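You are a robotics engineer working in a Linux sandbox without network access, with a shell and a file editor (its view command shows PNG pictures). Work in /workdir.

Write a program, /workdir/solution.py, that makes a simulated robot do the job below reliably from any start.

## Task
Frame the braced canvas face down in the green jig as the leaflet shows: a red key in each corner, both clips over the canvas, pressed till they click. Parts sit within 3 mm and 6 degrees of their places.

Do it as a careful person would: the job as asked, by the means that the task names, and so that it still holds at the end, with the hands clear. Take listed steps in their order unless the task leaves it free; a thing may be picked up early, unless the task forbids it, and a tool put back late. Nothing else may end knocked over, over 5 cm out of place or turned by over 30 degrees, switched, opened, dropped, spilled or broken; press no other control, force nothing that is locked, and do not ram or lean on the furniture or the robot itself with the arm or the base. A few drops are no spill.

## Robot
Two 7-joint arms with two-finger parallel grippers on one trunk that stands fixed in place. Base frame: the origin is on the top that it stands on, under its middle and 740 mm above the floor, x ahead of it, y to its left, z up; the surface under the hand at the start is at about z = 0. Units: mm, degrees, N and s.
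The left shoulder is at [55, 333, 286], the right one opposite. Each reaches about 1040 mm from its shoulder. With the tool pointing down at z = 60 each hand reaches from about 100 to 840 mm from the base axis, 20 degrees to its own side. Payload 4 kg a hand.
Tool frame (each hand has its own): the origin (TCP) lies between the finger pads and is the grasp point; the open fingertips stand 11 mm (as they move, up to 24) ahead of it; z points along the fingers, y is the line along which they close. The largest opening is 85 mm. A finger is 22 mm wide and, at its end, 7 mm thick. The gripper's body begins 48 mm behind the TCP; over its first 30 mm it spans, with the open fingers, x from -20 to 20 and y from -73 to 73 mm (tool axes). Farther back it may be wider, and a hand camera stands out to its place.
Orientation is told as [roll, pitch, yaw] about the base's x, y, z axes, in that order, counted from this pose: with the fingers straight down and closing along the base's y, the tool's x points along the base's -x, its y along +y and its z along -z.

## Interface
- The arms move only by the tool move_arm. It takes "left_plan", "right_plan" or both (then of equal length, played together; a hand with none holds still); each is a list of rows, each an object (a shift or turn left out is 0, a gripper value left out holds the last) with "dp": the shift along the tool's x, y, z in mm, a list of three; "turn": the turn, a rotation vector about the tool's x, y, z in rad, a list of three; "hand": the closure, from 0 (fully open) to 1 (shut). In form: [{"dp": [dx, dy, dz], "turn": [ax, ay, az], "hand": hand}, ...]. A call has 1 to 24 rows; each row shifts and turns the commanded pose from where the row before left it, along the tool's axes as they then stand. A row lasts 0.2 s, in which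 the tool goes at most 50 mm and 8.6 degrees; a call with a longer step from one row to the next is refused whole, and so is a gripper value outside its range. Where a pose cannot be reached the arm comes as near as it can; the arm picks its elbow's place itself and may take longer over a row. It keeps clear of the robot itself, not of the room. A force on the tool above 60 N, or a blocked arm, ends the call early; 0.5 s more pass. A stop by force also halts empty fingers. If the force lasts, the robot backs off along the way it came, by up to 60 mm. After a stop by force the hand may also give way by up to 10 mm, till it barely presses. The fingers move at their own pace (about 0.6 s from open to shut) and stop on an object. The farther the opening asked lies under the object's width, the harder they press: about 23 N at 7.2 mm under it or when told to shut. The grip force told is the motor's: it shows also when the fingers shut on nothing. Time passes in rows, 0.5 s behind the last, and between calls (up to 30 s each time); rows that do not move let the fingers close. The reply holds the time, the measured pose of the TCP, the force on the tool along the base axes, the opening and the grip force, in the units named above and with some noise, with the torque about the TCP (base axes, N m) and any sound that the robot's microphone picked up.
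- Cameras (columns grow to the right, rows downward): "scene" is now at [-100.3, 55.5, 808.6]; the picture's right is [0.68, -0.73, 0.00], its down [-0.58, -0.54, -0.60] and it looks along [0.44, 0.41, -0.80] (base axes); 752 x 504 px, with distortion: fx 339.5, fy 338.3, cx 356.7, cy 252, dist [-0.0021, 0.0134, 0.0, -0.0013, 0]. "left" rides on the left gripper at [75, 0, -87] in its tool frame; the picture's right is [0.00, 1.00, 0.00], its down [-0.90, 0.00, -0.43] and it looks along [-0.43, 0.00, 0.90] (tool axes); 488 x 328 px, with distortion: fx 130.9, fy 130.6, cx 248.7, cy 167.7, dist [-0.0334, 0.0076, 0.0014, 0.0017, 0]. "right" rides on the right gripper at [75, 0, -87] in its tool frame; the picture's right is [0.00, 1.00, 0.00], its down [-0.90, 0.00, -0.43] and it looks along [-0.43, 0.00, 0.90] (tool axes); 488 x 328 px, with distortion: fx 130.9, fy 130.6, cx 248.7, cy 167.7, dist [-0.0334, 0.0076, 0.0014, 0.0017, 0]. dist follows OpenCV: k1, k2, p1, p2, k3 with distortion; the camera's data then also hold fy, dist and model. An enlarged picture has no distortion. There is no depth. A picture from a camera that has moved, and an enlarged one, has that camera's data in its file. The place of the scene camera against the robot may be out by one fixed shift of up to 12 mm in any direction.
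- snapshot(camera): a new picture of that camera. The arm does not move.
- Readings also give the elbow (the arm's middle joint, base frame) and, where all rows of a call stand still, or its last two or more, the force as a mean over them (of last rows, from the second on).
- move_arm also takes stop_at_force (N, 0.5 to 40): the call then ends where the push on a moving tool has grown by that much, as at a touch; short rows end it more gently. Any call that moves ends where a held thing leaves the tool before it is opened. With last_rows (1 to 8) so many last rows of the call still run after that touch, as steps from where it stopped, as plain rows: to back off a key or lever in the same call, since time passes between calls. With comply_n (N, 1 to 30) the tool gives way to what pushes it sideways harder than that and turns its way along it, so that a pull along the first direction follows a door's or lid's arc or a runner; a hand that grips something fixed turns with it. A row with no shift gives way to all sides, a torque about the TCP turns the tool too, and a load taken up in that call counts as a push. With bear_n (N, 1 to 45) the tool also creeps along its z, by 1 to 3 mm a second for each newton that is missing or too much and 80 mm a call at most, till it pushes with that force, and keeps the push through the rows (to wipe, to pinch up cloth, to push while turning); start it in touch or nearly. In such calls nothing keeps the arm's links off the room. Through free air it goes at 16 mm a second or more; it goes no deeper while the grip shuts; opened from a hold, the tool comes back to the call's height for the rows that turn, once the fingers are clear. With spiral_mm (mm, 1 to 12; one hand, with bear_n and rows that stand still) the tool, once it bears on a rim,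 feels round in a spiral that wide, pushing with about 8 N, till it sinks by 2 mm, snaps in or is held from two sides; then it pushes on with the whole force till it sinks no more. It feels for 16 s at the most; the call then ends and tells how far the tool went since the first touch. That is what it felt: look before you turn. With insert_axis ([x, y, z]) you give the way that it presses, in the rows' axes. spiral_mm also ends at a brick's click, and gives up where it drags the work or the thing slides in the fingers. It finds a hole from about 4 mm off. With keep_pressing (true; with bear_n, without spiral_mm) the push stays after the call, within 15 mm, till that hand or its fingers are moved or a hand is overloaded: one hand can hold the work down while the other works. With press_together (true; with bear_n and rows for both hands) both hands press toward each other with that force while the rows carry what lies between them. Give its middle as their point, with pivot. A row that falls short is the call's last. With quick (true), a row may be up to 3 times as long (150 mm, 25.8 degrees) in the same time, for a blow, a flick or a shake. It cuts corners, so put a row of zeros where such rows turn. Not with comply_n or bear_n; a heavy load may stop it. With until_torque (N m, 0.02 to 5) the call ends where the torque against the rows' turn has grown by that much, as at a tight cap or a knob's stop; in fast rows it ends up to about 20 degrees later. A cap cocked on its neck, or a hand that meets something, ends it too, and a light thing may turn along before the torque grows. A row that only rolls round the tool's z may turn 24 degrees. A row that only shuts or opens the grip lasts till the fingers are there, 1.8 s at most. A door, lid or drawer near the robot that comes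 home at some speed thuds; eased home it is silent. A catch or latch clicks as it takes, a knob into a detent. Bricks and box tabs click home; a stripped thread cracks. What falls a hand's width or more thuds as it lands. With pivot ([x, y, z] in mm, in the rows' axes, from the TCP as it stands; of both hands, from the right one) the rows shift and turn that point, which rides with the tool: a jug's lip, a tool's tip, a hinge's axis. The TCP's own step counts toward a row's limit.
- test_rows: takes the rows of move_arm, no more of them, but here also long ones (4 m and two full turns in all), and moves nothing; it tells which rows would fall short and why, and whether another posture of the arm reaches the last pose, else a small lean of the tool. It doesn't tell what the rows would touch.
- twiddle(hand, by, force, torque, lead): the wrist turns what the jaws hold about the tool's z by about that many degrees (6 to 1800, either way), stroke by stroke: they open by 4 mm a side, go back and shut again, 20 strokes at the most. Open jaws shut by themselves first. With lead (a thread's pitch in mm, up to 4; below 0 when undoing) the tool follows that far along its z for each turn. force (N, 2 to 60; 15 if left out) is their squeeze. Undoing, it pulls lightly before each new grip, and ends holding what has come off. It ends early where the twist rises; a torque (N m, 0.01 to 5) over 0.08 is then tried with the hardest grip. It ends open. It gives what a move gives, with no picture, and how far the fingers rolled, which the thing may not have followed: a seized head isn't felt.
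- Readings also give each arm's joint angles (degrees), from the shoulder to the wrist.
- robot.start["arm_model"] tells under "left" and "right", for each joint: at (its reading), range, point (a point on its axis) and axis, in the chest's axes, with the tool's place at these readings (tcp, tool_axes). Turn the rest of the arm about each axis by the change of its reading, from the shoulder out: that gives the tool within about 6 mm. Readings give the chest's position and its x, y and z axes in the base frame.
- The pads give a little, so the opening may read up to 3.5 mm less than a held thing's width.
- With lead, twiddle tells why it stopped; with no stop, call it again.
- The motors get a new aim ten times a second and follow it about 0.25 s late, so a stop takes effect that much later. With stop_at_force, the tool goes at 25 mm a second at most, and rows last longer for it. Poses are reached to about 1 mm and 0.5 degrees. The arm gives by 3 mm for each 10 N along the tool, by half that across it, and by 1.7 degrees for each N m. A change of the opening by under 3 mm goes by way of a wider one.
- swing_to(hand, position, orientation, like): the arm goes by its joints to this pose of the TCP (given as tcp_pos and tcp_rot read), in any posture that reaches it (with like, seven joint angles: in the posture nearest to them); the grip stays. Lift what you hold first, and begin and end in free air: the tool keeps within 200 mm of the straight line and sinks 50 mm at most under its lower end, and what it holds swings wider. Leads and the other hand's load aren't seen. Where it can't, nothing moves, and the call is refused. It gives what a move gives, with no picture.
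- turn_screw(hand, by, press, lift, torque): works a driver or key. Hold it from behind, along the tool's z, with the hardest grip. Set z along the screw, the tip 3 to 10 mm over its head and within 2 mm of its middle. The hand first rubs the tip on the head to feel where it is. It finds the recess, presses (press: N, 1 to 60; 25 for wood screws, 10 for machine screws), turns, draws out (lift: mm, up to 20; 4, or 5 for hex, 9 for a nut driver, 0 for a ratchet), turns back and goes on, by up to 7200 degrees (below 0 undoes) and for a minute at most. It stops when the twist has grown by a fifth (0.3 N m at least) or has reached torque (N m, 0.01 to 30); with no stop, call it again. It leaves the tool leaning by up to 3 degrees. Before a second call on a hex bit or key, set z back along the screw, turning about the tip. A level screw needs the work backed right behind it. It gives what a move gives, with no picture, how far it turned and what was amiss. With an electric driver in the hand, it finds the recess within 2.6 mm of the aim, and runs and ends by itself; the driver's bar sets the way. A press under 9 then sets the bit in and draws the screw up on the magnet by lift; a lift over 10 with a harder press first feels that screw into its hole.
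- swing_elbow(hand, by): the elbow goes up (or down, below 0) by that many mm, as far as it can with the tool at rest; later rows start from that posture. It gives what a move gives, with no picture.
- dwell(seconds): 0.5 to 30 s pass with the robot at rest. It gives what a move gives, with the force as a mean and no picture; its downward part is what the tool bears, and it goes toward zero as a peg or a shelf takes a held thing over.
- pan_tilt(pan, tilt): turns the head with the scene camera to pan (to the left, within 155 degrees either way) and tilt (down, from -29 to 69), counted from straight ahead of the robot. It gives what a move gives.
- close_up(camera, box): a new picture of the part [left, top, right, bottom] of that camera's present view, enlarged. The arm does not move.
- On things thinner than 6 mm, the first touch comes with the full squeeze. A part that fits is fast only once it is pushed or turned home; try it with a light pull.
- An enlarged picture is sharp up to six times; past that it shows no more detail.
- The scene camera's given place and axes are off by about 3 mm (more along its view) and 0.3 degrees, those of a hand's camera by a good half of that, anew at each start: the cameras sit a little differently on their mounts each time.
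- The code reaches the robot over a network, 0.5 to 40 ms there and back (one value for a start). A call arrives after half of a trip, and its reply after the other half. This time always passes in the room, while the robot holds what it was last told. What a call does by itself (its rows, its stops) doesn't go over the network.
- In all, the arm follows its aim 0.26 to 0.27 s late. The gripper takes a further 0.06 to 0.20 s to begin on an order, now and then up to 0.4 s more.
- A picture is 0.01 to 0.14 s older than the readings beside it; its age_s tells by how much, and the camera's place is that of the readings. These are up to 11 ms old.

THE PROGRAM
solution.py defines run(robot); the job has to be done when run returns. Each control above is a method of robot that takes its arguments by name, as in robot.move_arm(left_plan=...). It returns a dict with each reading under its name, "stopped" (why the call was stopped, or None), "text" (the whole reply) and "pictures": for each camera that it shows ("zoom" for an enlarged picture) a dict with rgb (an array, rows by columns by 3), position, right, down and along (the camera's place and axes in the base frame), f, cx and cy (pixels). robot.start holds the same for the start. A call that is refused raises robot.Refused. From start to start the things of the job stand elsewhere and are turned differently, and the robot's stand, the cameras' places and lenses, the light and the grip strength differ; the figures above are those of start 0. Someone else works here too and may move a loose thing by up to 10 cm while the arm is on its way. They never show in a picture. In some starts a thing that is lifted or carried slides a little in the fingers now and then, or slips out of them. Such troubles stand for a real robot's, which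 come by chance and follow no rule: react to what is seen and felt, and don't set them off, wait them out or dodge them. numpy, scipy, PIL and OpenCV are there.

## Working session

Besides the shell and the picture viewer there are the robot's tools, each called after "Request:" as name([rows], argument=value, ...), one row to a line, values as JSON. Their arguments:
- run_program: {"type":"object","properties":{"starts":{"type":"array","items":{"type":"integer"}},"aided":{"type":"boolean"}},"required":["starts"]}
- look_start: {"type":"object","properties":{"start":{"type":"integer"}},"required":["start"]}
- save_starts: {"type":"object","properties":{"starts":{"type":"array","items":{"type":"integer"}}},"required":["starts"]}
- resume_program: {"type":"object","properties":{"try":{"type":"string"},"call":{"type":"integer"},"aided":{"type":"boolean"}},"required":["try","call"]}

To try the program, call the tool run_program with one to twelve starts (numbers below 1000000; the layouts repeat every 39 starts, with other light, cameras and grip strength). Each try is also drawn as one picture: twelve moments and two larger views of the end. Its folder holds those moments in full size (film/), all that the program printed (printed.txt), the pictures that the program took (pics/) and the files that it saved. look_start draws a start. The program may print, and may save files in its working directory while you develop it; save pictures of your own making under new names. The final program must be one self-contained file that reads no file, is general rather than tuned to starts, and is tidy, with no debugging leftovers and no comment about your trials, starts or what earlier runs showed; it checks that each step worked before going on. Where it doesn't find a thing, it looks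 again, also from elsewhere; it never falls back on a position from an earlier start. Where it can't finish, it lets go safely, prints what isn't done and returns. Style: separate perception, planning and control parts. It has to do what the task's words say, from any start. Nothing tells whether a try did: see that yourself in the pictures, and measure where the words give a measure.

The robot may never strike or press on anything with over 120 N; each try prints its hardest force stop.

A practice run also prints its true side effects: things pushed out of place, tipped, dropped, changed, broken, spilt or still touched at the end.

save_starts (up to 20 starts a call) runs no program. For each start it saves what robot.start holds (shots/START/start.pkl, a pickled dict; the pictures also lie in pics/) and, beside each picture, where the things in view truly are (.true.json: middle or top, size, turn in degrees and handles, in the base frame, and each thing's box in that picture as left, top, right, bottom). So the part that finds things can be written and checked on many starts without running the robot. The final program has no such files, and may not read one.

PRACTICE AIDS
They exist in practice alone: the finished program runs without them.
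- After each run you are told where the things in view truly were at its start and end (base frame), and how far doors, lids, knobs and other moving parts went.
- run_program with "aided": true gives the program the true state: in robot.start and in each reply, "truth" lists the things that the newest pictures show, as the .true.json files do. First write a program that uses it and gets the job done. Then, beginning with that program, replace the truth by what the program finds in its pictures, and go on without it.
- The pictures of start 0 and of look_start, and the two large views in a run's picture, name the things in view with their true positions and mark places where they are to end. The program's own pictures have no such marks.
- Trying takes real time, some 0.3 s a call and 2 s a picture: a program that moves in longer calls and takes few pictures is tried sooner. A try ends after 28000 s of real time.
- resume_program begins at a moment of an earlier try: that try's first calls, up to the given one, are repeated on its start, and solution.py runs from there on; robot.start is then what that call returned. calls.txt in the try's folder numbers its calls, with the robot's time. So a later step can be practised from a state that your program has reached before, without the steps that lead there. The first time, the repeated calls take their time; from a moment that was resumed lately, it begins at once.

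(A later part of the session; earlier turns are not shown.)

Request:
run_program(starts=[30,31,32,33,34,35,36,37,38])

```text
start 30: the program ran to its end; ended at 497 s after 341 calls; force stops 0; side effects: none; picture: runs/050_start30/film.png
truly, at the start (base frame, mm): long frame moulding middle [219.0, 112.0, 15.0], turned 3.0 degrees; butterfly key middle [305.0, 441.0, 8.0], turned -115.0 degrees; short frame moulding middle [279.0, -294.0, 11.0], turned -12.0 degrees; butterfly key middle [356.0, 256.0, 8.0], turned -49.0 degrees; long frame moulding middle [300.0, 183.0, 15.0], turned 0.0 degrees; butterfly key middle [182.0, 328.0, 8.0], turned -27.0 degrees; short frame moulding middle [292.0, -416.0, 11.0], turned 177.0 degrees; butterfly key middle [133.0, 260.0, 8.0], turned 169.0 degrees; braced canvas middle [280.0, -522.0, 8.0], turned 1.0 degrees; canvas clip middle [192.0, 238.0, 8.0], turned 112.0 degrees; canvas clip middle [429.0, 392.0, 8.0], turned -151.0 degrees; picture frame leaflet middle [564.0, 30.0, 133.0], turned -89.0 degrees
truly, at the end (base frame, mm): long frame moulding middle [372.0, -99.0, 27.0], turned 90.0 degrees; butterfly key middle [212.0, -206.0, 26.0], turned 135.0 degrees; short frame moulding middle [295.0, -204.0, 23.0], turned 0.0 degrees; butterfly key middle [376.0, 8.0, 26.0], turned -45.0 degrees; long frame moulding middle [216.0, -99.0, 27.0], turned -90.0 degrees; butterfly key middle [213.0, 8.0, 26.0], turned 45.0 degrees; short frame moulding middle [294.0, 4.0, 23.0], turned -180.0 degrees; braced canvas middle [294.0, -99.0, 26.0], turned 90.0 degrees; canvas clip middle [361.0, -99.0, 42.0], turned 90.0 degrees; canvas clip middle [227.0, -99.0, 42.0], turned -90.0 degrees
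Setback: the long moulding does not sit in the fingers as it should
Setback: stopped (left hand): the held thing left the tool; the commanded pose is now the measured one
The frame is finished.

start 31: the program ran to its end; ended at 479 s after 336 calls; force stops 0; side effects: none; picture: runs/050_start31/film.png
truly, at the start (base frame, mm): long frame moulding middle [297.0, 100.0, 15.0], turned 1.0 degrees; butterfly key middle [323.0, 332.0, 8.0], turned 121.0 degrees; short frame moulding middle [300.0, -311.0, 11.0], turned -176.0 degrees; butterfly key middle [203.0, 295.0, 8.0], turned 133.0 degrees; long frame moulding middle [276.0, 200.0, 15.0], turned 2.0 degrees; butterfly key middle [340.0, 290.0, 8.0], turned 127.0 degrees; short frame moulding middle [345.0, -387.0, 11.0], turned 175.0 degrees; butterfly key middle [161.0, 45.0, 8.0], turned -172.0 degrees; braced canvas middle [346.0, -516.0, 8.0], turned -174.0 degrees; canvas clip middle [111.0, 185.0, 8.0], turned 105.0 degrees; canvas clip middle [244.0, 443.0, 8.0], turned 53.0 degrees; picture frame leaflet middle [572.0, 32.0, 133.0], turned -87.0 degrees
truly, at the end (base frame, mm): long frame moulding middle [216.0, -100.0, 27.0], turned -90.0 degrees; butterfly key middle [377.0, 6.0, 26.0], turned 135.0 degrees; short frame moulding middle [295.0, 4.0, 23.0], turned 180.0 degrees; butterfly key middle [376.0, -208.0, 26.0], turned 45.0 degrees; long frame moulding middle [373.0, -101.0, 27.0], turned 90.0 degrees; butterfly key middle [213.0, 7.0, 26.0], turned 45.0 degrees; short frame moulding middle [295.0, -204.0, 23.0], turned 0.0 degrees; butterfly key middle [213.0, -208.0, 26.0], turned 135.0 degrees; braced canvas middle [293.0, -101.0, 26.0], turned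 -90.0 degrees; canvas clip middle [362.0, -101.0, 42.0], turned 90.0 degrees; canvas clip middle [227.0, -100.0, 42.0], turned -90.0 degrees
Setback: stopped in row 7 (right hand): the held thing left the tool; the commanded pose is now the measured one
Setback: stopped (right hand): the held thing left the tool; the commanded pose is now the measured one
The frame is finished.

start 32: the program ran to its end; ended at 570 s after 384 calls; force stops 0; side effects: none; picture: runs/050_start32/film.png
truly, at the start (base frame, mm): long frame moulding middle [317.0, 175.0, 15.0], turned 0.0 degrees; butterfly key middle [254.0, 306.0, 8.0], turned -38.0 degrees; short frame moulding middle [200.0, -253.0, 11.0], turned 179.0 degrees; butterfly key middle [423.0, 421.0, 8.0], turned -92.0 degrees; long frame moulding middle [310.0, 247.0, 15.0], turned -2.0 degrees; butterfly key middle [207.0, 321.0, 8.0], turned -119.0 degrees; short frame moulding middle [292.0, -326.0, 11.0], turned -180.0 degrees; butterfly key middle [54.0, 148.0, 8.0], turned 61.0 degrees; braced canvas middle [246.0, -475.0, 8.0], turned -3.0 degrees; canvas clip middle [336.0, 351.0, 8.0], turned -141.0 degrees; canvas clip middle [343.0, 124.0, 8.0], turned -91.0 degrees; picture frame leaflet middle [589.0, -22.0, 133.0], turned -82.0 degrees; grooved post middle [264.0, -719.0, 79.0], turned 180.0 degrees; square pot rim middle [230.0, -613.0, 9.0], turned -90.0 degrees; grooved post middle [206.0, -719.0, 79.0], turned 180.0 degrees; grooved post middle [264.0, -777.0, 79.0], turned 180.0 degrees
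truly, at the end (base frame, mm): long frame moulding middle [217.0, -51.0, 27.0], turned -90.0 degrees; butterfly key middle [213.0, -158.0, 26.0], turned -45.0 degrees; short frame moulding middle [296.0, 54.0, 23.0], turned 180.0 degrees; butterfly key middle [377.0, 57.0, 26.0], turned 134.0 degrees; long frame moulding middle [374.0, -50.0, 27.0], turned 90.0 degrees; butterfly key middle [377.0, -157.0, 26.0], turned -135.0 degrees; short frame moulding middle [295.0, -154.0, 23.0], turned 0.0 degrees; butterfly key middle [214.0, 57.0, 26.0], turned 45.0 degrees; braced canvas middle [295.0, -50.0, 26.0], turned 90.0 degrees; canvas clip middle [363.0, -50.0, 42.0], turned 90.0 degrees; canvas clip middle [228.0, -51.0, 42.0], turned -90.0 degrees
Setback: the long moulding does not sit in the fingers as it should
Setback: stopped (left hand): the held thing left the tool; the commanded pose is now the measured one
Setback: a long moulding is not where it was seen
Setback: stopped (right hand): the held thing left the tool; the commanded pose is now the measured one
The frame is finished.

start 33: the program ran to its end; ended at 553 s after 368 calls; force stops 0; side effects: none; picture: runs/050_start33/film.png
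truly, at the start (base frame, mm): long frame moulding middle [190.0, 554.0, 15.0], turned -178.0 degrees; butterfly key middle [257.0, 659.0, 8.0], turned 90.0 degrees; short frame moulding middle [389.0, 310.0, 11.0], turned -90.0 degrees; butterfly key middle [148.0, 612.0, 8.0], turned -52.0 degrees; long frame moulding middle [119.0, 780.0, 15.0], turned 8.0 degrees; butterfly key middle [386.0, 514.0, 8.0], turned -117.0 degrees; short frame moulding middle [210.0, 107.0, 11.0], turned 168.0 degrees; butterfly key middle [353.0, 665.0, 8.0], turned 163.0 degrees; braced canvas middle [244.0, -48.0, 8.0], turned 173.0 degrees; canvas clip middle [125.0, 872.0, 8.0], turned 65.0 degrees; canvas clip middle [26.0, 599.0, 8.0], turned -169.0 degrees
truly, at the end (base frame, mm): long frame moulding middle [324.0, 350.0, 27.0], turned 90.0 degrees; butterfly key middle [327.0, 243.0, 26.0], turned 45.0 degrees; short frame moulding middle [246.0, 247.0, 23.0], turned 0.0 degrees; butterfly key middle [328.0, 457.0, 26.0], turned -44.0 degrees; long frame moulding middle [168.0, 351.0, 27.0], turned -90.0 degrees; butterfly key middle [164.0, 244.0, 26.0], turned -45.0 degrees; short frame moulding middle [246.0, 454.0, 23.0], turned 180.0 degrees; braced canvas middle [246.0, 351.0, 26.0], turned -90.0 degrees; canvas clip middle [179.0, 351.0, 42.0], turned -88.0 degrees; canvas clip middle [313.0, 350.0, 42.0], turned 90.0 degrees
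The frame is finished.

start 34: the program ran to its end; ended at 754 s after 476 calls; force stops 0; side effects: none; picture: runs/050_start34/film.png
truly, at the start (base frame, mm): long frame moulding middle [280.0, 159.0, 15.0], turned -1.0 degrees; butterfly key middle [444.0, 348.0, 8.0], turned -132.0 degrees; short frame moulding middle [289.0, -251.0, 11.0], turned 174.0 degrees; butterfly key middle [136.0, 267.0, 8.0], turned -47.0 degrees; long frame moulding middle [306.0, 284.0, 15.0], turned 178.0 degrees; butterfly key middle [275.0, 110.0, 8.0], turned -81.0 degrees; short frame moulding middle [258.0, -331.0, 11.0], turned -178.0 degrees; butterfly key middle [131.0, 188.0, 8.0], turned -101.0 degrees; braced canvas middle [338.0, -459.0, 8.0], turned -18.0 degrees; canvas clip middle [227.0, 369.0, 8.0], turned -129.0 degrees; canvas clip middle [296.0, 493.0, 8.0], turned 151.0 degrees; picture frame leaflet middle [522.0, -99.0, 133.0], turned -95.0 degrees
truly, at the end (base frame, mm): long frame moulding middle [217.0, -51.0, 27.0], turned -90.0 degrees; butterfly key middle [377.0, 57.0, 26.0], turned 134.0 degrees; short frame moulding middle [296.0, 53.0, 23.0], turned -180.0 degrees; butterfly key middle [106.0, 318.0, 8.0], turned -51.0 degrees; long frame moulding middle [374.0, -51.0, 27.0], turned 90.0 degrees; butterfly key middle [377.0, -158.0, 26.0], turned -135.0 degrees; short frame moulding middle [295.0, -155.0, 23.0], turned 0.0 degrees; butterfly key middle [214.0, 57.0, 26.0], turned -135.0 degrees; braced canvas middle [338.0, -459.0, 8.0], turned -18.0 degrees; canvas clip middle [227.0, 369.0, 8.0], turned -129.0 degrees; canvas clip middle [296.0, 493.0, 8.0], turned 151.0 degrees
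Setback: the fingers closed to 0 mm at a key
Setback: a key is not where it was seen
Giving up: a key is nowhere to be seen
Not done: 1 x key not fitted, 1 x canvas not fitted, 2 x clip not fitted

start 35: the program ran to its end; ended at 459 s after 312 calls; force stops 0; side effects: none; picture: runs/050_start35/film.png
truly, at the start (base frame, mm): long frame moulding middle [176.0, 103.0, 15.0], turned -175.0 degrees; butterfly key middle [481.0, 320.0, 8.0], turned -41.0 degrees; short frame moulding middle [109.0, -160.0, 11.0], turned 92.0 degrees; butterfly key middle [252.0, 320.0, 8.0], turned -73.0 degrees; long frame moulding middle [304.0, 227.0, 15.0], turned 2.0 degrees; butterfly key middle [362.0, 390.0, 8.0], turned -18.0 degrees; short frame moulding middle [280.0, -339.0, 11.0], turned -177.0 degrees; butterfly key middle [231.0, 366.0, 8.0], turned 100.0 degrees; braced canvas middle [190.0, -510.0, 8.0], turned -11.0 degrees; canvas clip middle [31.0, 188.0, 8.0], turned 108.0 degrees; canvas clip middle [127.0, 272.0, 8.0], turned -13.0 degrees; picture frame leaflet middle [585.0, 11.0, 133.0], turned -84.0 degrees
truly, at the end (base frame, mm): long frame moulding middle [374.0, -100.0, 27.0], turned 90.0 degrees; butterfly key middle [377.0, 7.0, 26.0], turned -43.0 degrees; short frame moulding middle [295.0, 3.0, 23.0], turned -180.0 degrees; butterfly key middle [377.0, -207.0, 26.0], turned -135.0 degrees; long frame moulding middle [217.0, -100.0, 27.0], turned -90.0 degrees; butterfly key middle [214.0, 7.0, 26.0], turned -135.0 degrees; short frame moulding middle [295.0, -204.0, 23.0], turned 0.0 degrees; butterfly key middle [213.0, -207.0, 26.0], turned 135.0 degrees; braced canvas middle [295.0, -101.0, 26.0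], turned 90.0 degrees; canvas clip middle [363.0, -100.0, 42.0], turned 90.0 degrees; canvas clip middle [228.0, -100.0, 42.0], turned -91.0 degrees
The frame is finished.

start 36: the program ran to its end; ended at 435 s after 315 calls; force stops 0; side effects: none; picture: runs/050_start36/film.png
truly, at the start (base frame, mm): long frame moulding middle [261.0, 166.0, 15.0], turned 3.0 degrees; butterfly key middle [98.0, 35.0, 8.0], turned 83.0 degrees; short frame moulding middle [308.0, -255.0, 11.0], turned -169.0 degrees; butterfly key middle [27.0, 174.0, 8.0], turned -105.0 degrees; long frame moulding middle [250.0, 233.0, 15.0], turned 0.0 degrees; butterfly key middle [168.0, 335.0, 8.0], turned 36.0 degrees; short frame moulding middle [342.0, -358.0, 11.0], turned -174.0 degrees; butterfly key middle [216.0, 332.0, 8.0], turned -11.0 degrees; braced canvas middle [252.0, -476.0, 8.0], turned 3.0 degrees; canvas clip middle [-28.0, 299.0, 8.0], turned -99.0 degrees; canvas clip middle [267.0, 338.0, 8.0], turned -157.0 degrees; picture frame leaflet middle [536.0, 27.0, 133.0], turned -79.0 degrees
truly, at the end (base frame, mm): long frame moulding middle [167.0, -49.0, 27.0], turned -90.0 degrees; butterfly key middle [327.0, -157.0, 26.0], turned 46.0 degrees; short frame moulding middle [245.0, -154.0, 23.0], turned 0.0 degrees; butterfly key middle [163.0, 58.0, 26.0], turned -135.0 degrees; long frame moulding middle [324.0, -49.0, 27.0], turned 90.0 degrees; butterfly key middle [163.0, -157.0, 26.0], turned 135.0 degrees; short frame moulding middle [245.0, 54.0, 23.0], turned -180.0 degrees; butterfly key middle [327.0, 58.0, 26.0], turned -43.0 degrees; braced canvas middle [246.0, -50.0, 26.0], turned 90.0 degrees; canvas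 clip middle [313.0, -49.0, 42.0], turned 90.0 degrees; canvas clip middle [178.0, -49.0, 42.0], turned -90.0 degrees
The frame is finished.

start 37: the program ran to its end; ended at 512 s after 341 calls; force stops 0; side effects: none; picture: runs/050_start37/film.png
truly, at the start (base frame, mm): long frame moulding middle [222.0, 96.0, 15.0], turned -10.0 degrees; butterfly key middle [180.0, 252.0, 8.0], turned -17.0 degrees; short frame moulding middle [303.0, -291.0, 11.0], turned 168.0 degrees; butterfly key middle [397.0, 68.0, 8.0], turned -133.0 degrees; long frame moulding middle [266.0, 191.0, 15.0], turned -5.0 degrees; short frame moulding middle [379.0, -372.0, 11.0], turned 178.0 degrees; butterfly key middle [243.0, 283.0, 8.0], turned 74.0 degrees; braced canvas middle [197.0, -497.0, 8.0], turned -9.0 degrees; canvas clip middle [396.0, 323.0, 8.0], turned 135.0 degrees; canvas clip middle [189.0, 353.0, 8.0], turned 56.0 degrees; picture frame leaflet middle [594.0, -6.0, 133.0], turned -92.0 degrees; grooved post middle [264.0, -769.0, 79.0], turned 180.0 degrees; square pot rim middle [230.0, -663.0, 9.0], turned -90.0 degrees; grooved post middle [264.0, -827.0, 79.0], turned 180.0 degrees; grooved post middle [206.0, -769.0, 79.0], turned 180.0 degrees
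truly, at the end (base frame, mm): long frame moulding middle [216.0, -100.0, 27.0], turned -90.0 degrees; short frame moulding middle [295.0, 4.0, 23.0], turned 180.0 degrees; butterfly key middle [377.0, -208.0, 26.0], turned -135.0 degrees; long frame moulding middle [373.0, -101.0, 27.0], turned 90.0 degrees; butterfly key middle [213.0, -208.0, 26.0], turned 135.0 degrees; short frame moulding middle [295.0, -205.0, 23.0], turned 0.0 degrees; butterfly key middle [214.0, 8.0, 26.0], turned 45.0 degrees; braced canvas middle [296.0, -100.0, 26.0], turned 90.0 degrees; canvas clip middle [227.0, -100.0, 42.0], turned -90.0 degrees; canvas clip middle [362.0, -101.0, 42.0], turned 90.0 degrees
The frame is finished.

start 38: the program ran to its end; ended at 644 s after 387 calls; force stops 0; side effects: none; picture: runs/050_start38/film.png
truly, at the start (base frame, mm): long frame moulding middle [296.0, 709.0, 15.0], turned -2.0 degrees; butterfly key middle [399.0, 905.0, 8.0], turned 129.0 degrees; short frame moulding middle [376.0, 318.0, 11.0], turned 179.0 degrees; butterfly key middle [395.0, 862.0, 8.0], turned 164.0 degrees; long frame moulding middle [224.0, 821.0, 15.0], turned 6.0 degrees; butterfly key middle [248.0, 926.0, 8.0], turned 116.0 degrees; short frame moulding middle [195.0, 213.0, 11.0], turned -176.0 degrees; butterfly key middle [463.0, 813.0, 8.0], turned -152.0 degrees; braced canvas middle [157.0, 74.0, 8.0], turned -177.0 degrees; canvas clip middle [166.0, 942.0, 8.0], turned -12.0 degrees; canvas clip middle [115.0, 591.0, 8.0], turned -7.0 degrees; grooved post middle [264.0, -169.0, 79.0], turned 180.0 degrees; grooved post middle [206.0, -169.0, 79.0], turned 180.0 degrees; square pot rim middle [230.0, -63.0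, 9.0], turned -90.0 degrees; grooved post middle [264.0, -227.0, 79.0], turned 180.0 degrees; grooved post middle [206.0, -227.0, 79.0], turned 180.0 degrees
truly, at the end (base frame, mm): long frame moulding middle [217.0, 500.0, 27.0], turned -90.0 degrees; butterfly key middle [213.0, 393.0, 26.0], turned -45.0 degrees; short frame moulding middle [295.0, 396.0, 23.0], turned 0.0 degrees; butterfly key middle [378.0, 608.0, 26.0], turned 135.0 degrees; long frame moulding middle [374.0, 501.0, 27.0], turned 90.0 degrees; butterfly key middle [377.0, 394.0, 26.0], turned 45.0 degrees; short frame moulding middle [296.0, 604.0, 23.0], turned -180.0 degrees; butterfly key middle [214.0, 608.0, 26.0], turned -136.0 degrees; braced canvas middle [295.0, 500.0, 26.0], turned 90.0 degrees; canvas clip middle [363.0, 501.0, 42.0], turned 90.0 degrees; canvas clip middle [228.0, 500.0, 42.0], turned -90.0 degrees
Setback: the fingers came down on something at a long moulding
Setback: a long moulding is not where it was seen
Setback: a clip is not where it was seen
The frame is finished.
```

View /workdir/runs/050_start34/film.png

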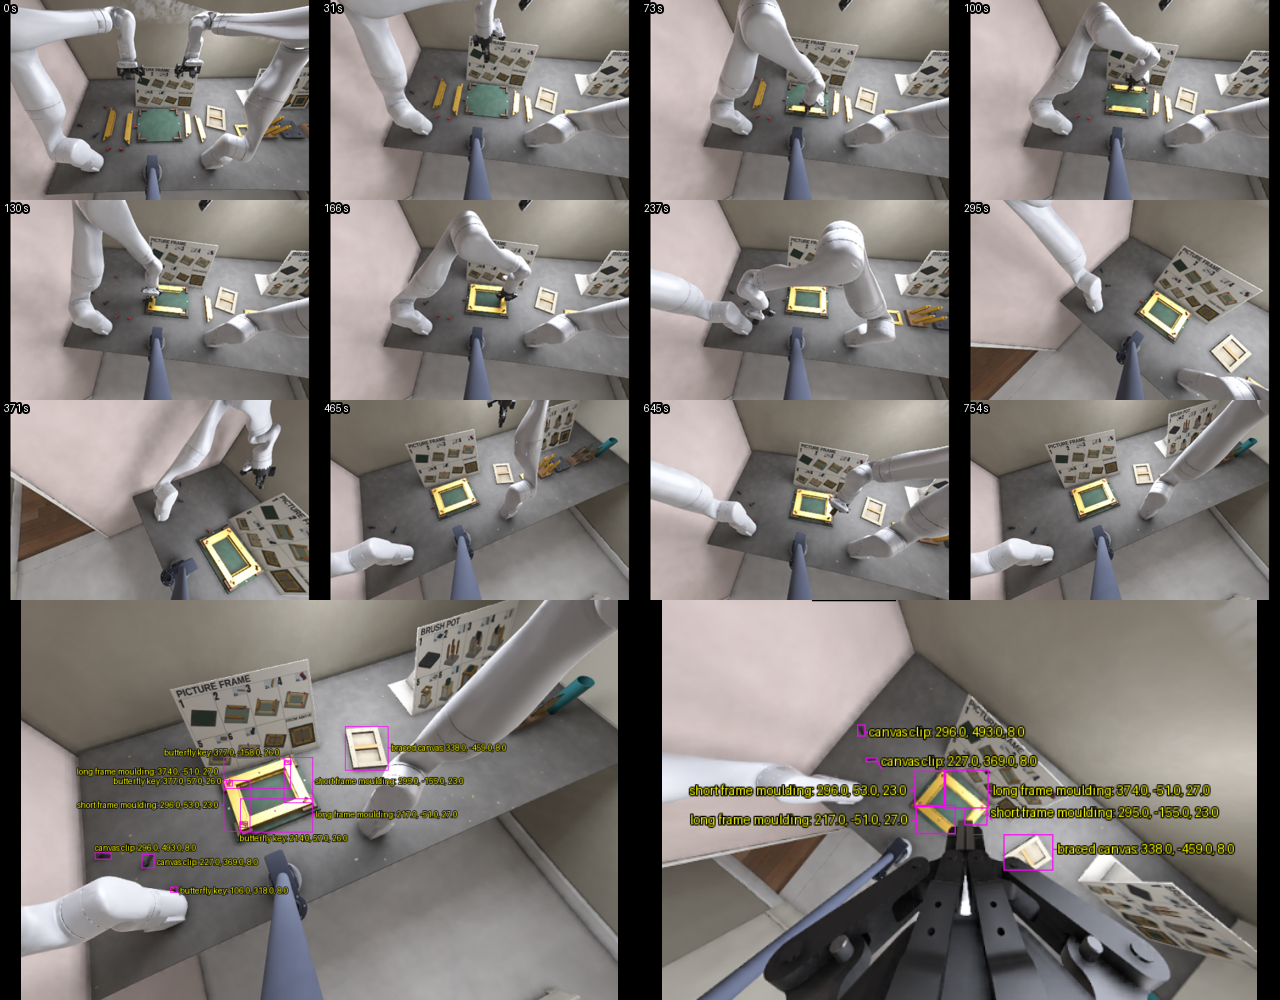

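```bash
cd /workdir; ls runs/050_start34 runs/050_start34/film; ls runs/050_start34/pics | wc -l; ls runs/050_start34/pics | tail -5; awk 'NR>225 && NR<300' runs/050_start34/calls.txt | paste - - - - - | cut -c1-200
```

```text
runs/050_start34:
calls.txt
film
film.png
pics
printed.txt
solution.py

runs/050_start34/film:
00_0s.png
01_31s.png
02_73s.png
03_100s.png
04_130s.png
05_166s.png
06_237s.png
07_295s.png
08_371s.png
09_465s.png
10_645s.png
11_754s.png
474
516_zoom.png
519_zoom.json
519_zoom.png
522_zoom.json
522_zoom.png
226 306.1 s close_up	227 306.1 s close_up	228 306.1 s close_up	229 309.6 s close_up	230 309.8 s close_up
231 310.1 s close_up	232 310.3 s close_up	233 310.5 s close_up	234 310.7 s close_up	235 312.7 s pan_tilt
236 312.7 s close_up	237 312.8 s close_up	238 312.8 s close_up	239 312.8 s close_up	240 312.9 s close_up
241 312.9 s close_up	242 316.5 s close_up	243 319.5 s swing_to	244 319.5 s close_up	245 319.6 s close_up
246 319.6 s close_up	247 323.1 s pan_tilt	248 323.1 s close_up	249 323.1 s close_up	250 327.2 s swing_to
251 327.2 s close_up	252 331.3 s swing_to	253 334.4 s swing_to	254 336.4 s swing_to	255 336.4 s close_up
256 336.4 s close_up	257 344.3 s swing_to	258 344.3 s close_up	259 348.0 s swing_to	260 352.3 s swing_to
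261 354.1 s swing_to	262 354.2 s close_up	263 357.7 s swing_to	264 357.7 s close_up	265 362.7 s swing_to
266 365.5 s swing_to	267 370.8 s swing_to	268 370.8 s close_up	269 371.1 s close_up	270 373.0 s swing_to
271 376.1 s swing_to	272 379.6 s swing_to	273 379.7 s close_up	274 383.3 s swing_to	275 383.3 s close_up
276 386.5 s swing_to	277 388.4 s pan_tilt	278 388.4 s close_up	279 388.5 s close_up	280 392.3 s swing_to
281 394.3 s swing_to	282 394.3 s close_up	283 398.6 s swing_to	284 398.6 s close_up	285 401.2 s swing_to
286 404.6 s swing_to	287 405.8 s pan_tilt	288 405.8 s close_up	289 405.8 s close_up	290 408.9 s swing_to
291 409.0 s close_up	292 409.0 s close_up	293 409.0 s close_up	294 409.0 s close_up	295 409.1 s close_up
296 409.1 s close_up	297 412.1 s close_up	298 412.3 s close_up	299 416.2 s swing_to	
```

```bash
cd /workdir; ls runs/050_start34 | head; cat runs/050_start34/printed.txt | tail -30; sed -n 190,260p runs/050_start34/calls.txt | cut -c1-200; ls runs/050_start34/pics | tail -60
```

```text
calls.txt
film
film.png
pics
printed.txt
solution.py
Setback: the fingers closed to 0 mm at a key
Setback: a key is not where it was seen
Giving up: a key is nowhere to be seen
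Not done: 1 x key not fitted, 1 x canvas not fitted, 2 x clip not fitted
190 271.7 s move_arm
191 273.4 s move_arm
192 274.9 s swing_to
193 274.9 s close_up
194 275.2 s close_up
195 275.2 s close_up
196 279.1 s swing_to
197 279.2 s close_up
198 279.3 s close_up
199 283.3 s swing_to
200 283.3 s close_up
201 283.3 s close_up
202 283.3 s close_up
203 290.0 s swing_to
204 291.4 s pan_tilt
205 291.4 s close_up
206 291.5 s close_up
207 291.6 s close_up
208 292.8 s pan_tilt
209 292.8 s close_up
210 292.9 s close_up
211 294.7 s close_up
212 295.0 s close_up
213 295.2 s close_up
214 299.7 s swing_to
215 299.7 s close_up
216 303.0 s swing_to
217 303.1 s close_up
218 304.5 s close_up
219 304.7 s close_up
220 305.1 s close_up
221 305.4 s close_up
222 305.7 s close_up
223 306.0 s close_up
224 306.1 s close_up
225 306.1 s close_up
226 306.1 s close_up
227 306.1 s close_up
228 306.1 s close_up
229 309.6 s close_up
230 309.8 s close_up
231 310.1 s close_up
232 310.3 s close_up
233 310.5 s close_up
234 310.7 s close_up
235 312.7 s pan_tilt
236 312.7 s close_up
237 312.8 s close_up
238 312.8 s close_up
239 312.8 s close_up
240 312.9 s close_up
241 312.9 s close_up
242 316.5 s close_up
243 319.5 s swing_to
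244 319.5 s close_up
245 319.6 s close_up
246 319.6 s close_up
247 323.1 s pan_tilt
248 323.1 s close_up
249 323.1 s close_up
250 327.2 s swing_to
251 327.2 s close_up
252 331.3 s swing_to
253 334.4 s swing_to
254 336.4 s swing_to
255 336.4 s close_up
256 336.4 s close_up
257 344.3 s swing_to
258 344.3 s close_up
259 348.0 s swing_to
260 352.3 s swing_to
463_zoom.json
463_zoom.png
467_zoom.json
467_zoom.png
469_zoom.json
469_zoom.png
472_zoom.json
472_zoom.png
473_zoom.json
473_zoom.png
475_zoom.json
475_zoom.png
476_zoom.json
476_zoom.png
477_zoom.json
477_zoom.png
478_zoom.json
478_zoom.png
479_zoom.json
479_zoom.png
480_zoom.json
480_zoom.png
482_zoom.json
482_zoom.png
483_zoom.json
483_zoom.png
484_zoom.json
484_zoom.png
485_zoom.json
485_zoom.png
486_zoom.json
486_zoom.png
488_zoom.json
488_zoom.png
489_zoom.json
489_zoom.png
490_zoom.json
490_zoom.png
491_zoom.json
491_zoom.png
495_zoom.json
495_zoom.png
498_zoom.json
498_zoom.png
502_zoom.json
502_zoom.png
503_zoom.json
503_zoom.png
507_zoom.json
507_zoom.png
512_zoom.json
512_zoom.png
513_zoom.json
513_zoom.png
516_zoom.json
516_zoom.png
519_zoom.json
519_zoom.png
522_zoom.json
522_zoom.png
```

```bash
cd /workdir; wc -l src/*; cat src/77_mover.py
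```

```text
   294 src/00_head.py
   224 src/10_models.py
   326 src/20_fit.py
    89 src/30_search.py
   187 src/35_world.py
   240 src/40_recognition.py
   142 src/50_kinematics.py
   557 src/60_planning.py
   160 src/70_control.py
   119 src/75_eyes.py
   357 src/77_mover.py
   382 src/80_job.py
  3077 total


# ======================================================================================
# Control, part 3: getting about, and keeping track of the table
# ======================================================================================

class Mover:
    """Takes one arm at a time where it is wanted, with the other one out of the way."""

    def __init__(self, rig, world):
        self.rig, self.world = rig, world
        self.planner = Planner(world, {arm.side: arm.chain for arm in rig.arms})
        self.resting = set()
        self.trails = {arm: [] for arm in rig.arms}     # the postures that each arm came through, the latest first

    def starts(self):
        return {arm.side: (arm.posture, 1.0 if arm in self.resting else 0.0) for arm in self.rig.arms}

    def travel(self, arm, posture):
        self.resting.discard(arm)
        for tries_left in (2, 1, 0):
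            space = Space(self.world, arm.chain, self.rig.other(arm).body(), arm.opening, arm.load)
            route = space.route(arm.posture, posture, self.trails[arm], self.planner.random, detour=tries_left < 2)
            if route is None:
                raise NoWay(f"the {arm.side} arm finds no free way")
            try:
                for waypoint in route:
                    self.trails[arm].insert(0, arm.posture)
                    arm.swing(waypoint)
                return
            except NoWay:
                if not tries_left:
                    arm.chain.refused.append(arm.chain.tools(posture)[0])
                    raise

    def rest(self, arm):
        if arm not in self.resting:
            self.travel(arm, self.planner.rest(arm.side))
            self.resting.add(arm)

    def go(self, arm, posture):
        self.rest(self.rig.other(arm))
        self.travel(arm, posture)

    def go_to_see(self, points, distance, afresh=False):
        """Brings the handier arm's camera before some points, afresh from another side; gives that arm, if any."""
        def is_new(side, posture):
            arm = self.rig.arm(side)
            return gap_between(arm.pose, arm.chain.tools(posture)[0])[1] > 50 * DEG

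        options = []
        for side, (posture, first_cost) in self.starts().items():
            options += [(first_cost + cost, side, lookout)
                        for cost, lookout, _ in self.planner.lookouts(side, points, distance, posture)
                        if not afresh or is_new(side, lookout)][:2]
        for _, side, posture in sorted(options, key=lambda option: option[0]):
            try:
                self.go(self.rig.arm(side), posture)
                return self.rig.arm(side)
            except NoWay:
                continue
        return None


class Search:
    """One search of the table, till no part of some kinds is missing."""

    def __init__(self, world, kinds, points, fallen):
        self.world, self.kinds, self.points, self.fallen = world, set(kinds), points, fallen
        self.unseen = points
        self.views = {}         # of each camera; those of two cameras do not agree well enough to be used together
        self.doubts = []        # (kind, fit) that a look from elsewhere has to settle
        self.settled = []

    def sweep(self, camera, detail=1.0):
        """Looks at what the camera can see of the rest; tells whether the search is over."""
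        world = self.world
        fresh, seen = camera.scan(self.unseen, detail)
        points, self.unseen = self.unseen[seen], self.unseen[~seen]
        views = self.views[camera] = self.views.get(camera, []) + fresh
        for kind in filter(world.missing, SHAPES if fresh else ()):
            tried, looks = [], 0
            for shape, pose in candidates(world, kind, views, points, self.fallen and kind in self.kinds):
                if not world.missing(kind) or looks == 6:
                    break
                if world.has_room(shape, pose) and not is_among(kind, pose, self.settled):
                    fit = suggested(shape, pose, views, world.things(near=place_of(pose), within=shape.radius + 40))
                    if fit and not is_among(shape, fit.pose, tried):
                        tried.append((shape, fit))
                        looks += self.identify(camera, kind, fit)
        return not any(map(world.missing, self.kinds))

    def identify(self, camera, kind, first):
        """Adds a candidate to the world if a closer look bears it out; tells whether that look was in vain."""
        world, shape, close = self.world, first.shape, []
        others = world.things(near=place_of(first.pose), within=shape.radius + 40)
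        pose = settled(shape, first.pose, others) if first.pose[2, 3] else first.pose
        shapes = sorted(LIES[kind], key=lambda other: other is not shape) if self.fallen else [shape]
        doubted = is_among(kind, pose, self.doubts)

        def new_part(views):
            fit = recognise(shapes, pose, views, others, 0.7 * shape.radius if shape.small and self.fallen else 8)
            real = (fit and is_telling(world, fit) and not is_mirage(world, fit, views)
                    and world.has_room(fit.shape, fit.pose) and not world.has_twin(kind, fit.pose))
            return Part(kind, fit.shape, fit.pose) if real else None

        part = None if shape.small else new_part(self.views[camera])
        if part is None and not (camera.name == "scene" and doubted):
            close = camera.look_at(shape, pose, 10)
            part = new_part(close)
        if part:
            pushed = world.crowded_out(part.shape, part.pose)
            world.parts = [other for other in world.parts if other not in pushed] + [part]
            self.kinds.update(other.kind for other in pushed)
            return False
        if close and shape.small and (camera.name != "scene" or not suggested(shape, pose, close, others)):
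            self.settled.append((kind, first))
        elif not doubted and (close or not shape.small):
            self.doubts.append((kind, first))
        return bool(close)

    def spots(self):
        """Crowds of points for a hand's camera to look at: likely finds, then doubts and what is unseen in turn."""
        visited = []
        for turn in itertools.count():
            doubts = [(kind, fit) for kind, fit in self.doubts if self.world.missing(kind)
                      and self.world.has_room(fit.shape, fit.pose) and not is_among(kind, fit.pose, visited)]
            kind, fit = max(doubts, key=lambda doubt: doubt[1].score, default=(None, None))
            if fit and (fit.score > LIKELY_FIT or turn % 2 or not len(self.unseen)):
                visited.append((kind, fit))
                details = apply(fit.pose, [point for point, _ in fit.shape.details])
                self.unseen = np.vstack([self.unseen, self.points[cdist(self.points, details).min(1) < 60]])
                yield details
            elif not len(self.unseen):
                return
            else:
                crowd = self.unseen[self.world.thickest(self.unseen, 130)]
                yield crowd
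                left = cdist(self.unseen, crowd).min(1) == 0
                if left.sum() > 0.8 * len(crowd):
                    self.unseen = self.unseen[~left]


def is_among(name, pose, known):
    """Whether one of the known (name, fit) lies at about this pose."""
    def is_like(fit):
        offset = place_of(pose) - place_of(fit.pose)
        return (norm(offset[:2]) < 12 and abs(offset[2]) < 4
                and (fit.shape.small or fit.shape.gap_between(pose, fit.pose)[1] < 15 * DEG))
    return any(is_like(fit) for other, fit in known if other == name)


class Watcher:
    """Finds and measures things, and keeps the world up to date."""

    def __init__(self, rig, world, mover):
        self.rig, self.world, self.mover = rig, world, mover
        self.head = HeadCamera(rig, world)
        self.cameras = {arm: HandCamera(rig, world, arm) for arm in rig.arms}
        self.once_lost = set()      # the kinds of which a part may lie anyhow

    def wide_views(self):
        """Whole views of the head camera: as it stands, then with the elbows out of the way and from side to side."""
        yield self.head.zoom()
        for arm in self.rig.arms:
            arm.raise_elbow()
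        yield self.head.zoom() if self.world.jig is None else self.head.face(apply(self.world.jig, (0, 200, 0)))
        for pan in (0, 35, -35):
            yield self.head.turn(pan, 55)

    def survey_room(self):
        """Finds the jig, the leaflet and the borders of the table before any hand moves."""
        world = self.world
        for view in self.wide_views():
            guess = guess_jig(view)
            jig = find_jig(guess, self.head.look([(place_of(guess), JIG.radius)]))
            if jig is not None:
                self.head.correction = shifted(self.head.correction, -jig[2, 3] * UP)
                world.jig, view.pose = levelled(jig, 0), self.head.pose()
                world.leaflet = find_leaflet(world.jig, view)
            if world.leaflet is not None:
                break
        else:
            raise Trouble(f"the {'jig' if world.jig is None else 'leaflet'} is not in sight")
        view.occluders += world.leaflet_solids()
        for name, heading, nearest, farthest, along in BORDERS:
            distance = find_border(world.jig, [view], heading, nearest, farthest, along)
            if distance is None:
                other = self.head.face(apply(world.jig @ flat(0, 0, 0, heading), (nearest, 0, 0)))
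                distance = find_border(world.jig, [view, other], heading, nearest, farthest, along) or nearest
            setattr(world, name, distance if name == "back" else -distance)

    def calibrate(self, arm):
        """Finds how a hand's camera sits on its mount by looking at the jig from three sides."""
        world, camera = self.world, self.cameras[arm]
        points = [apply(world.jig, np.multiply(point, (0.6, 0.6, 1))) for point, _ in JIG.details]
        point = min(points, key=lambda point: abs(norm(point[:2] - arm.chain.shoulder[:2]) - 470))
        others = [solid for part in world.parts for solid in part.solids()]
        views, yaws, pose = [], [], world.jig
        for _ in range(3):
            lookouts = self.mover.planner.lookouts(arm.side, point, 205, arm.posture)
            fresh = [(posture, yaw) for _, posture, yaw in lookouts
                     if all(abs(wrap(yaw - used)) > 80 * DEG for used in yaws)]
            if not fresh:
                break
            posture, yaw = fresh[0]
            self.mover.go(arm, posture)
            yaws.append(yaw)
            if not views:
                pose = locate(JIG, pose, [camera.zoom(camera.size / 2, 1.6)], 28, 3 * DEG, others).pose
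            views += camera.look_at(JIG, pose)
        correction, fit = fit_mount(JIG, pose, views, others)
        camera.attempts += 1
        if len(yaws) < 2 or fit.score < (PLAIN_FIT if camera.attempts < 3 else GOOD_FIT):
            raise Trouble(f"the {arm.side} hand's camera does not make out the jig")
        camera.correction = camera.correction @ correction
        if not any(camera.calibrated for camera in self.cameras.values()):
            change = fit.pose @ inverse(world.jig)
            world.move_all(change)
            self.head.correction = change @ self.head.correction
        camera.calibrated = True

    def search(self, kinds, points, fallen=True, by_head=True):
        """Looks over these points of the table, from the head and then from the hands; tells whether that did."""
        world = self.world
        bare = np.all([body.distance(points + 5 * UP) > 5 for body in world.fixtures()], 0)
        search = Search(world, kinds, points[bare], fallen)
        if any(map(search.sweep, self.cameras_at_hand())):
            return True
        if by_head and len(search.unseen):
            self.head.face(search.unseen[world.thickest(search.unseen, 500)].mean(0))
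            if search.sweep(self.head):
                return True
            for arm in self.rig.arms:
                self.mover.rest(arm)
            outside = search.unseen
            for _ in range(3):
                if search.sweep(self.head):
                    return True
                outlook = self.head.outlook()
                outside = outside[~outlook.contains(outlook.project(outside), 4)]
                if len(outside) < 6:
                    break
                self.head.face(outside[world.thickest(outside, 500)].mean(0))
        self.calibrate_one()
        for spot in itertools.islice(search.spots(), 8 if by_head else 20):
            arm = self.mover.go_to_see(spot, 320)
            if arm and search.sweep(self.cameras[arm]):
                return True
        return False

    def search_closely(self, kind, points):
        """Looks over the same points from one place after another; tells whether that did."""
        return len(points) and any(Search(self.world, [kind], points, True).sweep(camera, 1.8)
                                   for camera in self.cameras_on(points))

    def calibrate_one(self):
        """The first hand's camera to be calibrated also tells where the jig is exactly."""
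        def awkwardness(arm):
            return abs(norm(self.world.jig[:2, 3] - arm.chain.shoulder[:2]) - 430)
        if not any(camera.calibrated for camera in self.cameras.values()):
            self.calibrate(min(self.rig.arms, key=awkwardness))

    def cameras_at_hand(self):
        return [camera for arm, camera in self.cameras.items() if camera.calibrated and arm.pose[2, 3] < 300]

    def cameras_on(self, points):
        """Cameras that look at some points from one place after another."""
        yield from self.cameras_at_hand()
        for distance in (190, 260):
            arm = self.mover.go_to_see(points, distance, afresh=True)
            yield from [self.cameras[arm]] if arm else []
        for arm in self.rig.arms:
            self.mover.rest(arm)
        self.head.face(points.mean(0))
        yield self.head

    def find(self, kind, near=None):
        """Searches about the spot where a part was lost, then the whole table, its places, and all from near by."""
        points = self.world.table_points()
        if near is not None:
            self.once_lost.add(kind)
            away = norm(points[:, :2] - near[:2])
            found = (SHAPES[kind].small and self.search_closely(kind, points[away < 110])
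                     or self.search([kind], points[away < 260]))
        else:
            found = kind not in self.once_lost and self.search([kind], points, fallen=False)
        found = (found or self.search([kind], points) or self.find_in_place(kind)
                 or self.search([kind], points, by_head=False))
        for part, place in itertools.product(self.world.loose(kind), self.world.open_places(kind)):
            if self.world.may_stay(part, place):
                part.place = place
        return found

    def find_again(self, lost):
        """Searches for a part that was lost; if it turns up at the very same spot, the tries at it still count."""
        self.find(lost.kind, place_of(lost.pose))
        for part in self.world.loose(lost.kind):
            if gap_between(part.pose, lost.pose)[0] < 10:
                part.wear = lost.wear

    def find_in_place(self, kind):
        """Looks whether missing parts have fallen right into their places."""
        for place in self.world.open_places(kind):
            part = Part(kind, SHAPES[kind], self.world.seat(kind, place), place)
            if self.world.missing(kind) and self.inspect(part):
                self.world.parts.append(replace(part, place=None))
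        return not self.world.missing(kind)

    def measure(self, camera, part):
        """Measures a part from where a camera is; tells whether it shows the part."""
        reach = 16.0 if part.rough else 6.0
        others = self.world.things(part, place_of(part.pose), part.shape.radius + 40)
        shapes = sorted(LIES[part.kind], key=lambda shape: shape is not part.shape)
        views = camera.look_at(part.shape, part.pose, reach - 6, middle=True)
        fit = recognise(shapes if part.place is None else shapes[:1], part.pose, views, others, reach)
        if fit is None or part.place is None and is_mirage(self.world, fit, views, part):
            return False
        part.shape, part.pose, part.rough = fit.shape, fit.pose, False
        return True

    def shows(self, camera, part):
        """Whether a camera shows a part where it should be."""
        if part.kind == "key" and part.place is not None:
            return shows_key(part.pose, camera.look_at(part.shape, part.pose))
        return self.measure(camera, part)

    def inspect(self, part):
        """Whether a part is to be seen where it should be, if need be from elsewhere."""
        details = apply(part.pose, [point for point, _ in part.shape.details])
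        return any(self.shows(camera, part) for camera in self.cameras_on(details))

    def measure_load(self, arm):
        """Measures the part in the fingers, if it is in sight; tells whether it may be offered to its place."""
        load, shape = arm.load, arm.load.part.shape
        views = self.cameras[arm].look_at(shape, arm.held, middle=True)
        if not Fit.judged(shape, arm.held, views).detail_scores:
            return True
        fit = fit_in_hand(load, arm.pose, views)
        plain = min([fit.score] + fit.detail_scores) > FAIR_FIT
        if plain:
            load.in_tool = inverse(arm.pose) @ fit.pose
        return plain or load.part.worn

    def measure_frame(self, arm, corners=QUADRANTS):
        """Measures the mouldings in the jig at some corners; gives the pictures."""
        world, camera = self.world, self.cameras[arm]
        mitres = apply(world.jig, at_height(np.multiply(corners, np.subtract(FRAME_HALF, 20)), FRAME_TOP))
        views = camera.look([(mitre, 40) for mitre in mitres])
        held = arm.load.part.shape.solids_at(arm.held) if arm.load else []
        for part in world.fitted(*MOULDINGS):
            others = world.things(part) + held
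            pose = vote(part.shape, world.nominal(part.kind, part.place), views, 2.5, [0], others)
            fit = refine(part.shape, pose, views, others, slack=(1.0, 1.0, 0.002))
            if fit.score > GOOD_FIT and fit.detail_scores:
                part.pose = fit.pose
        return views
```

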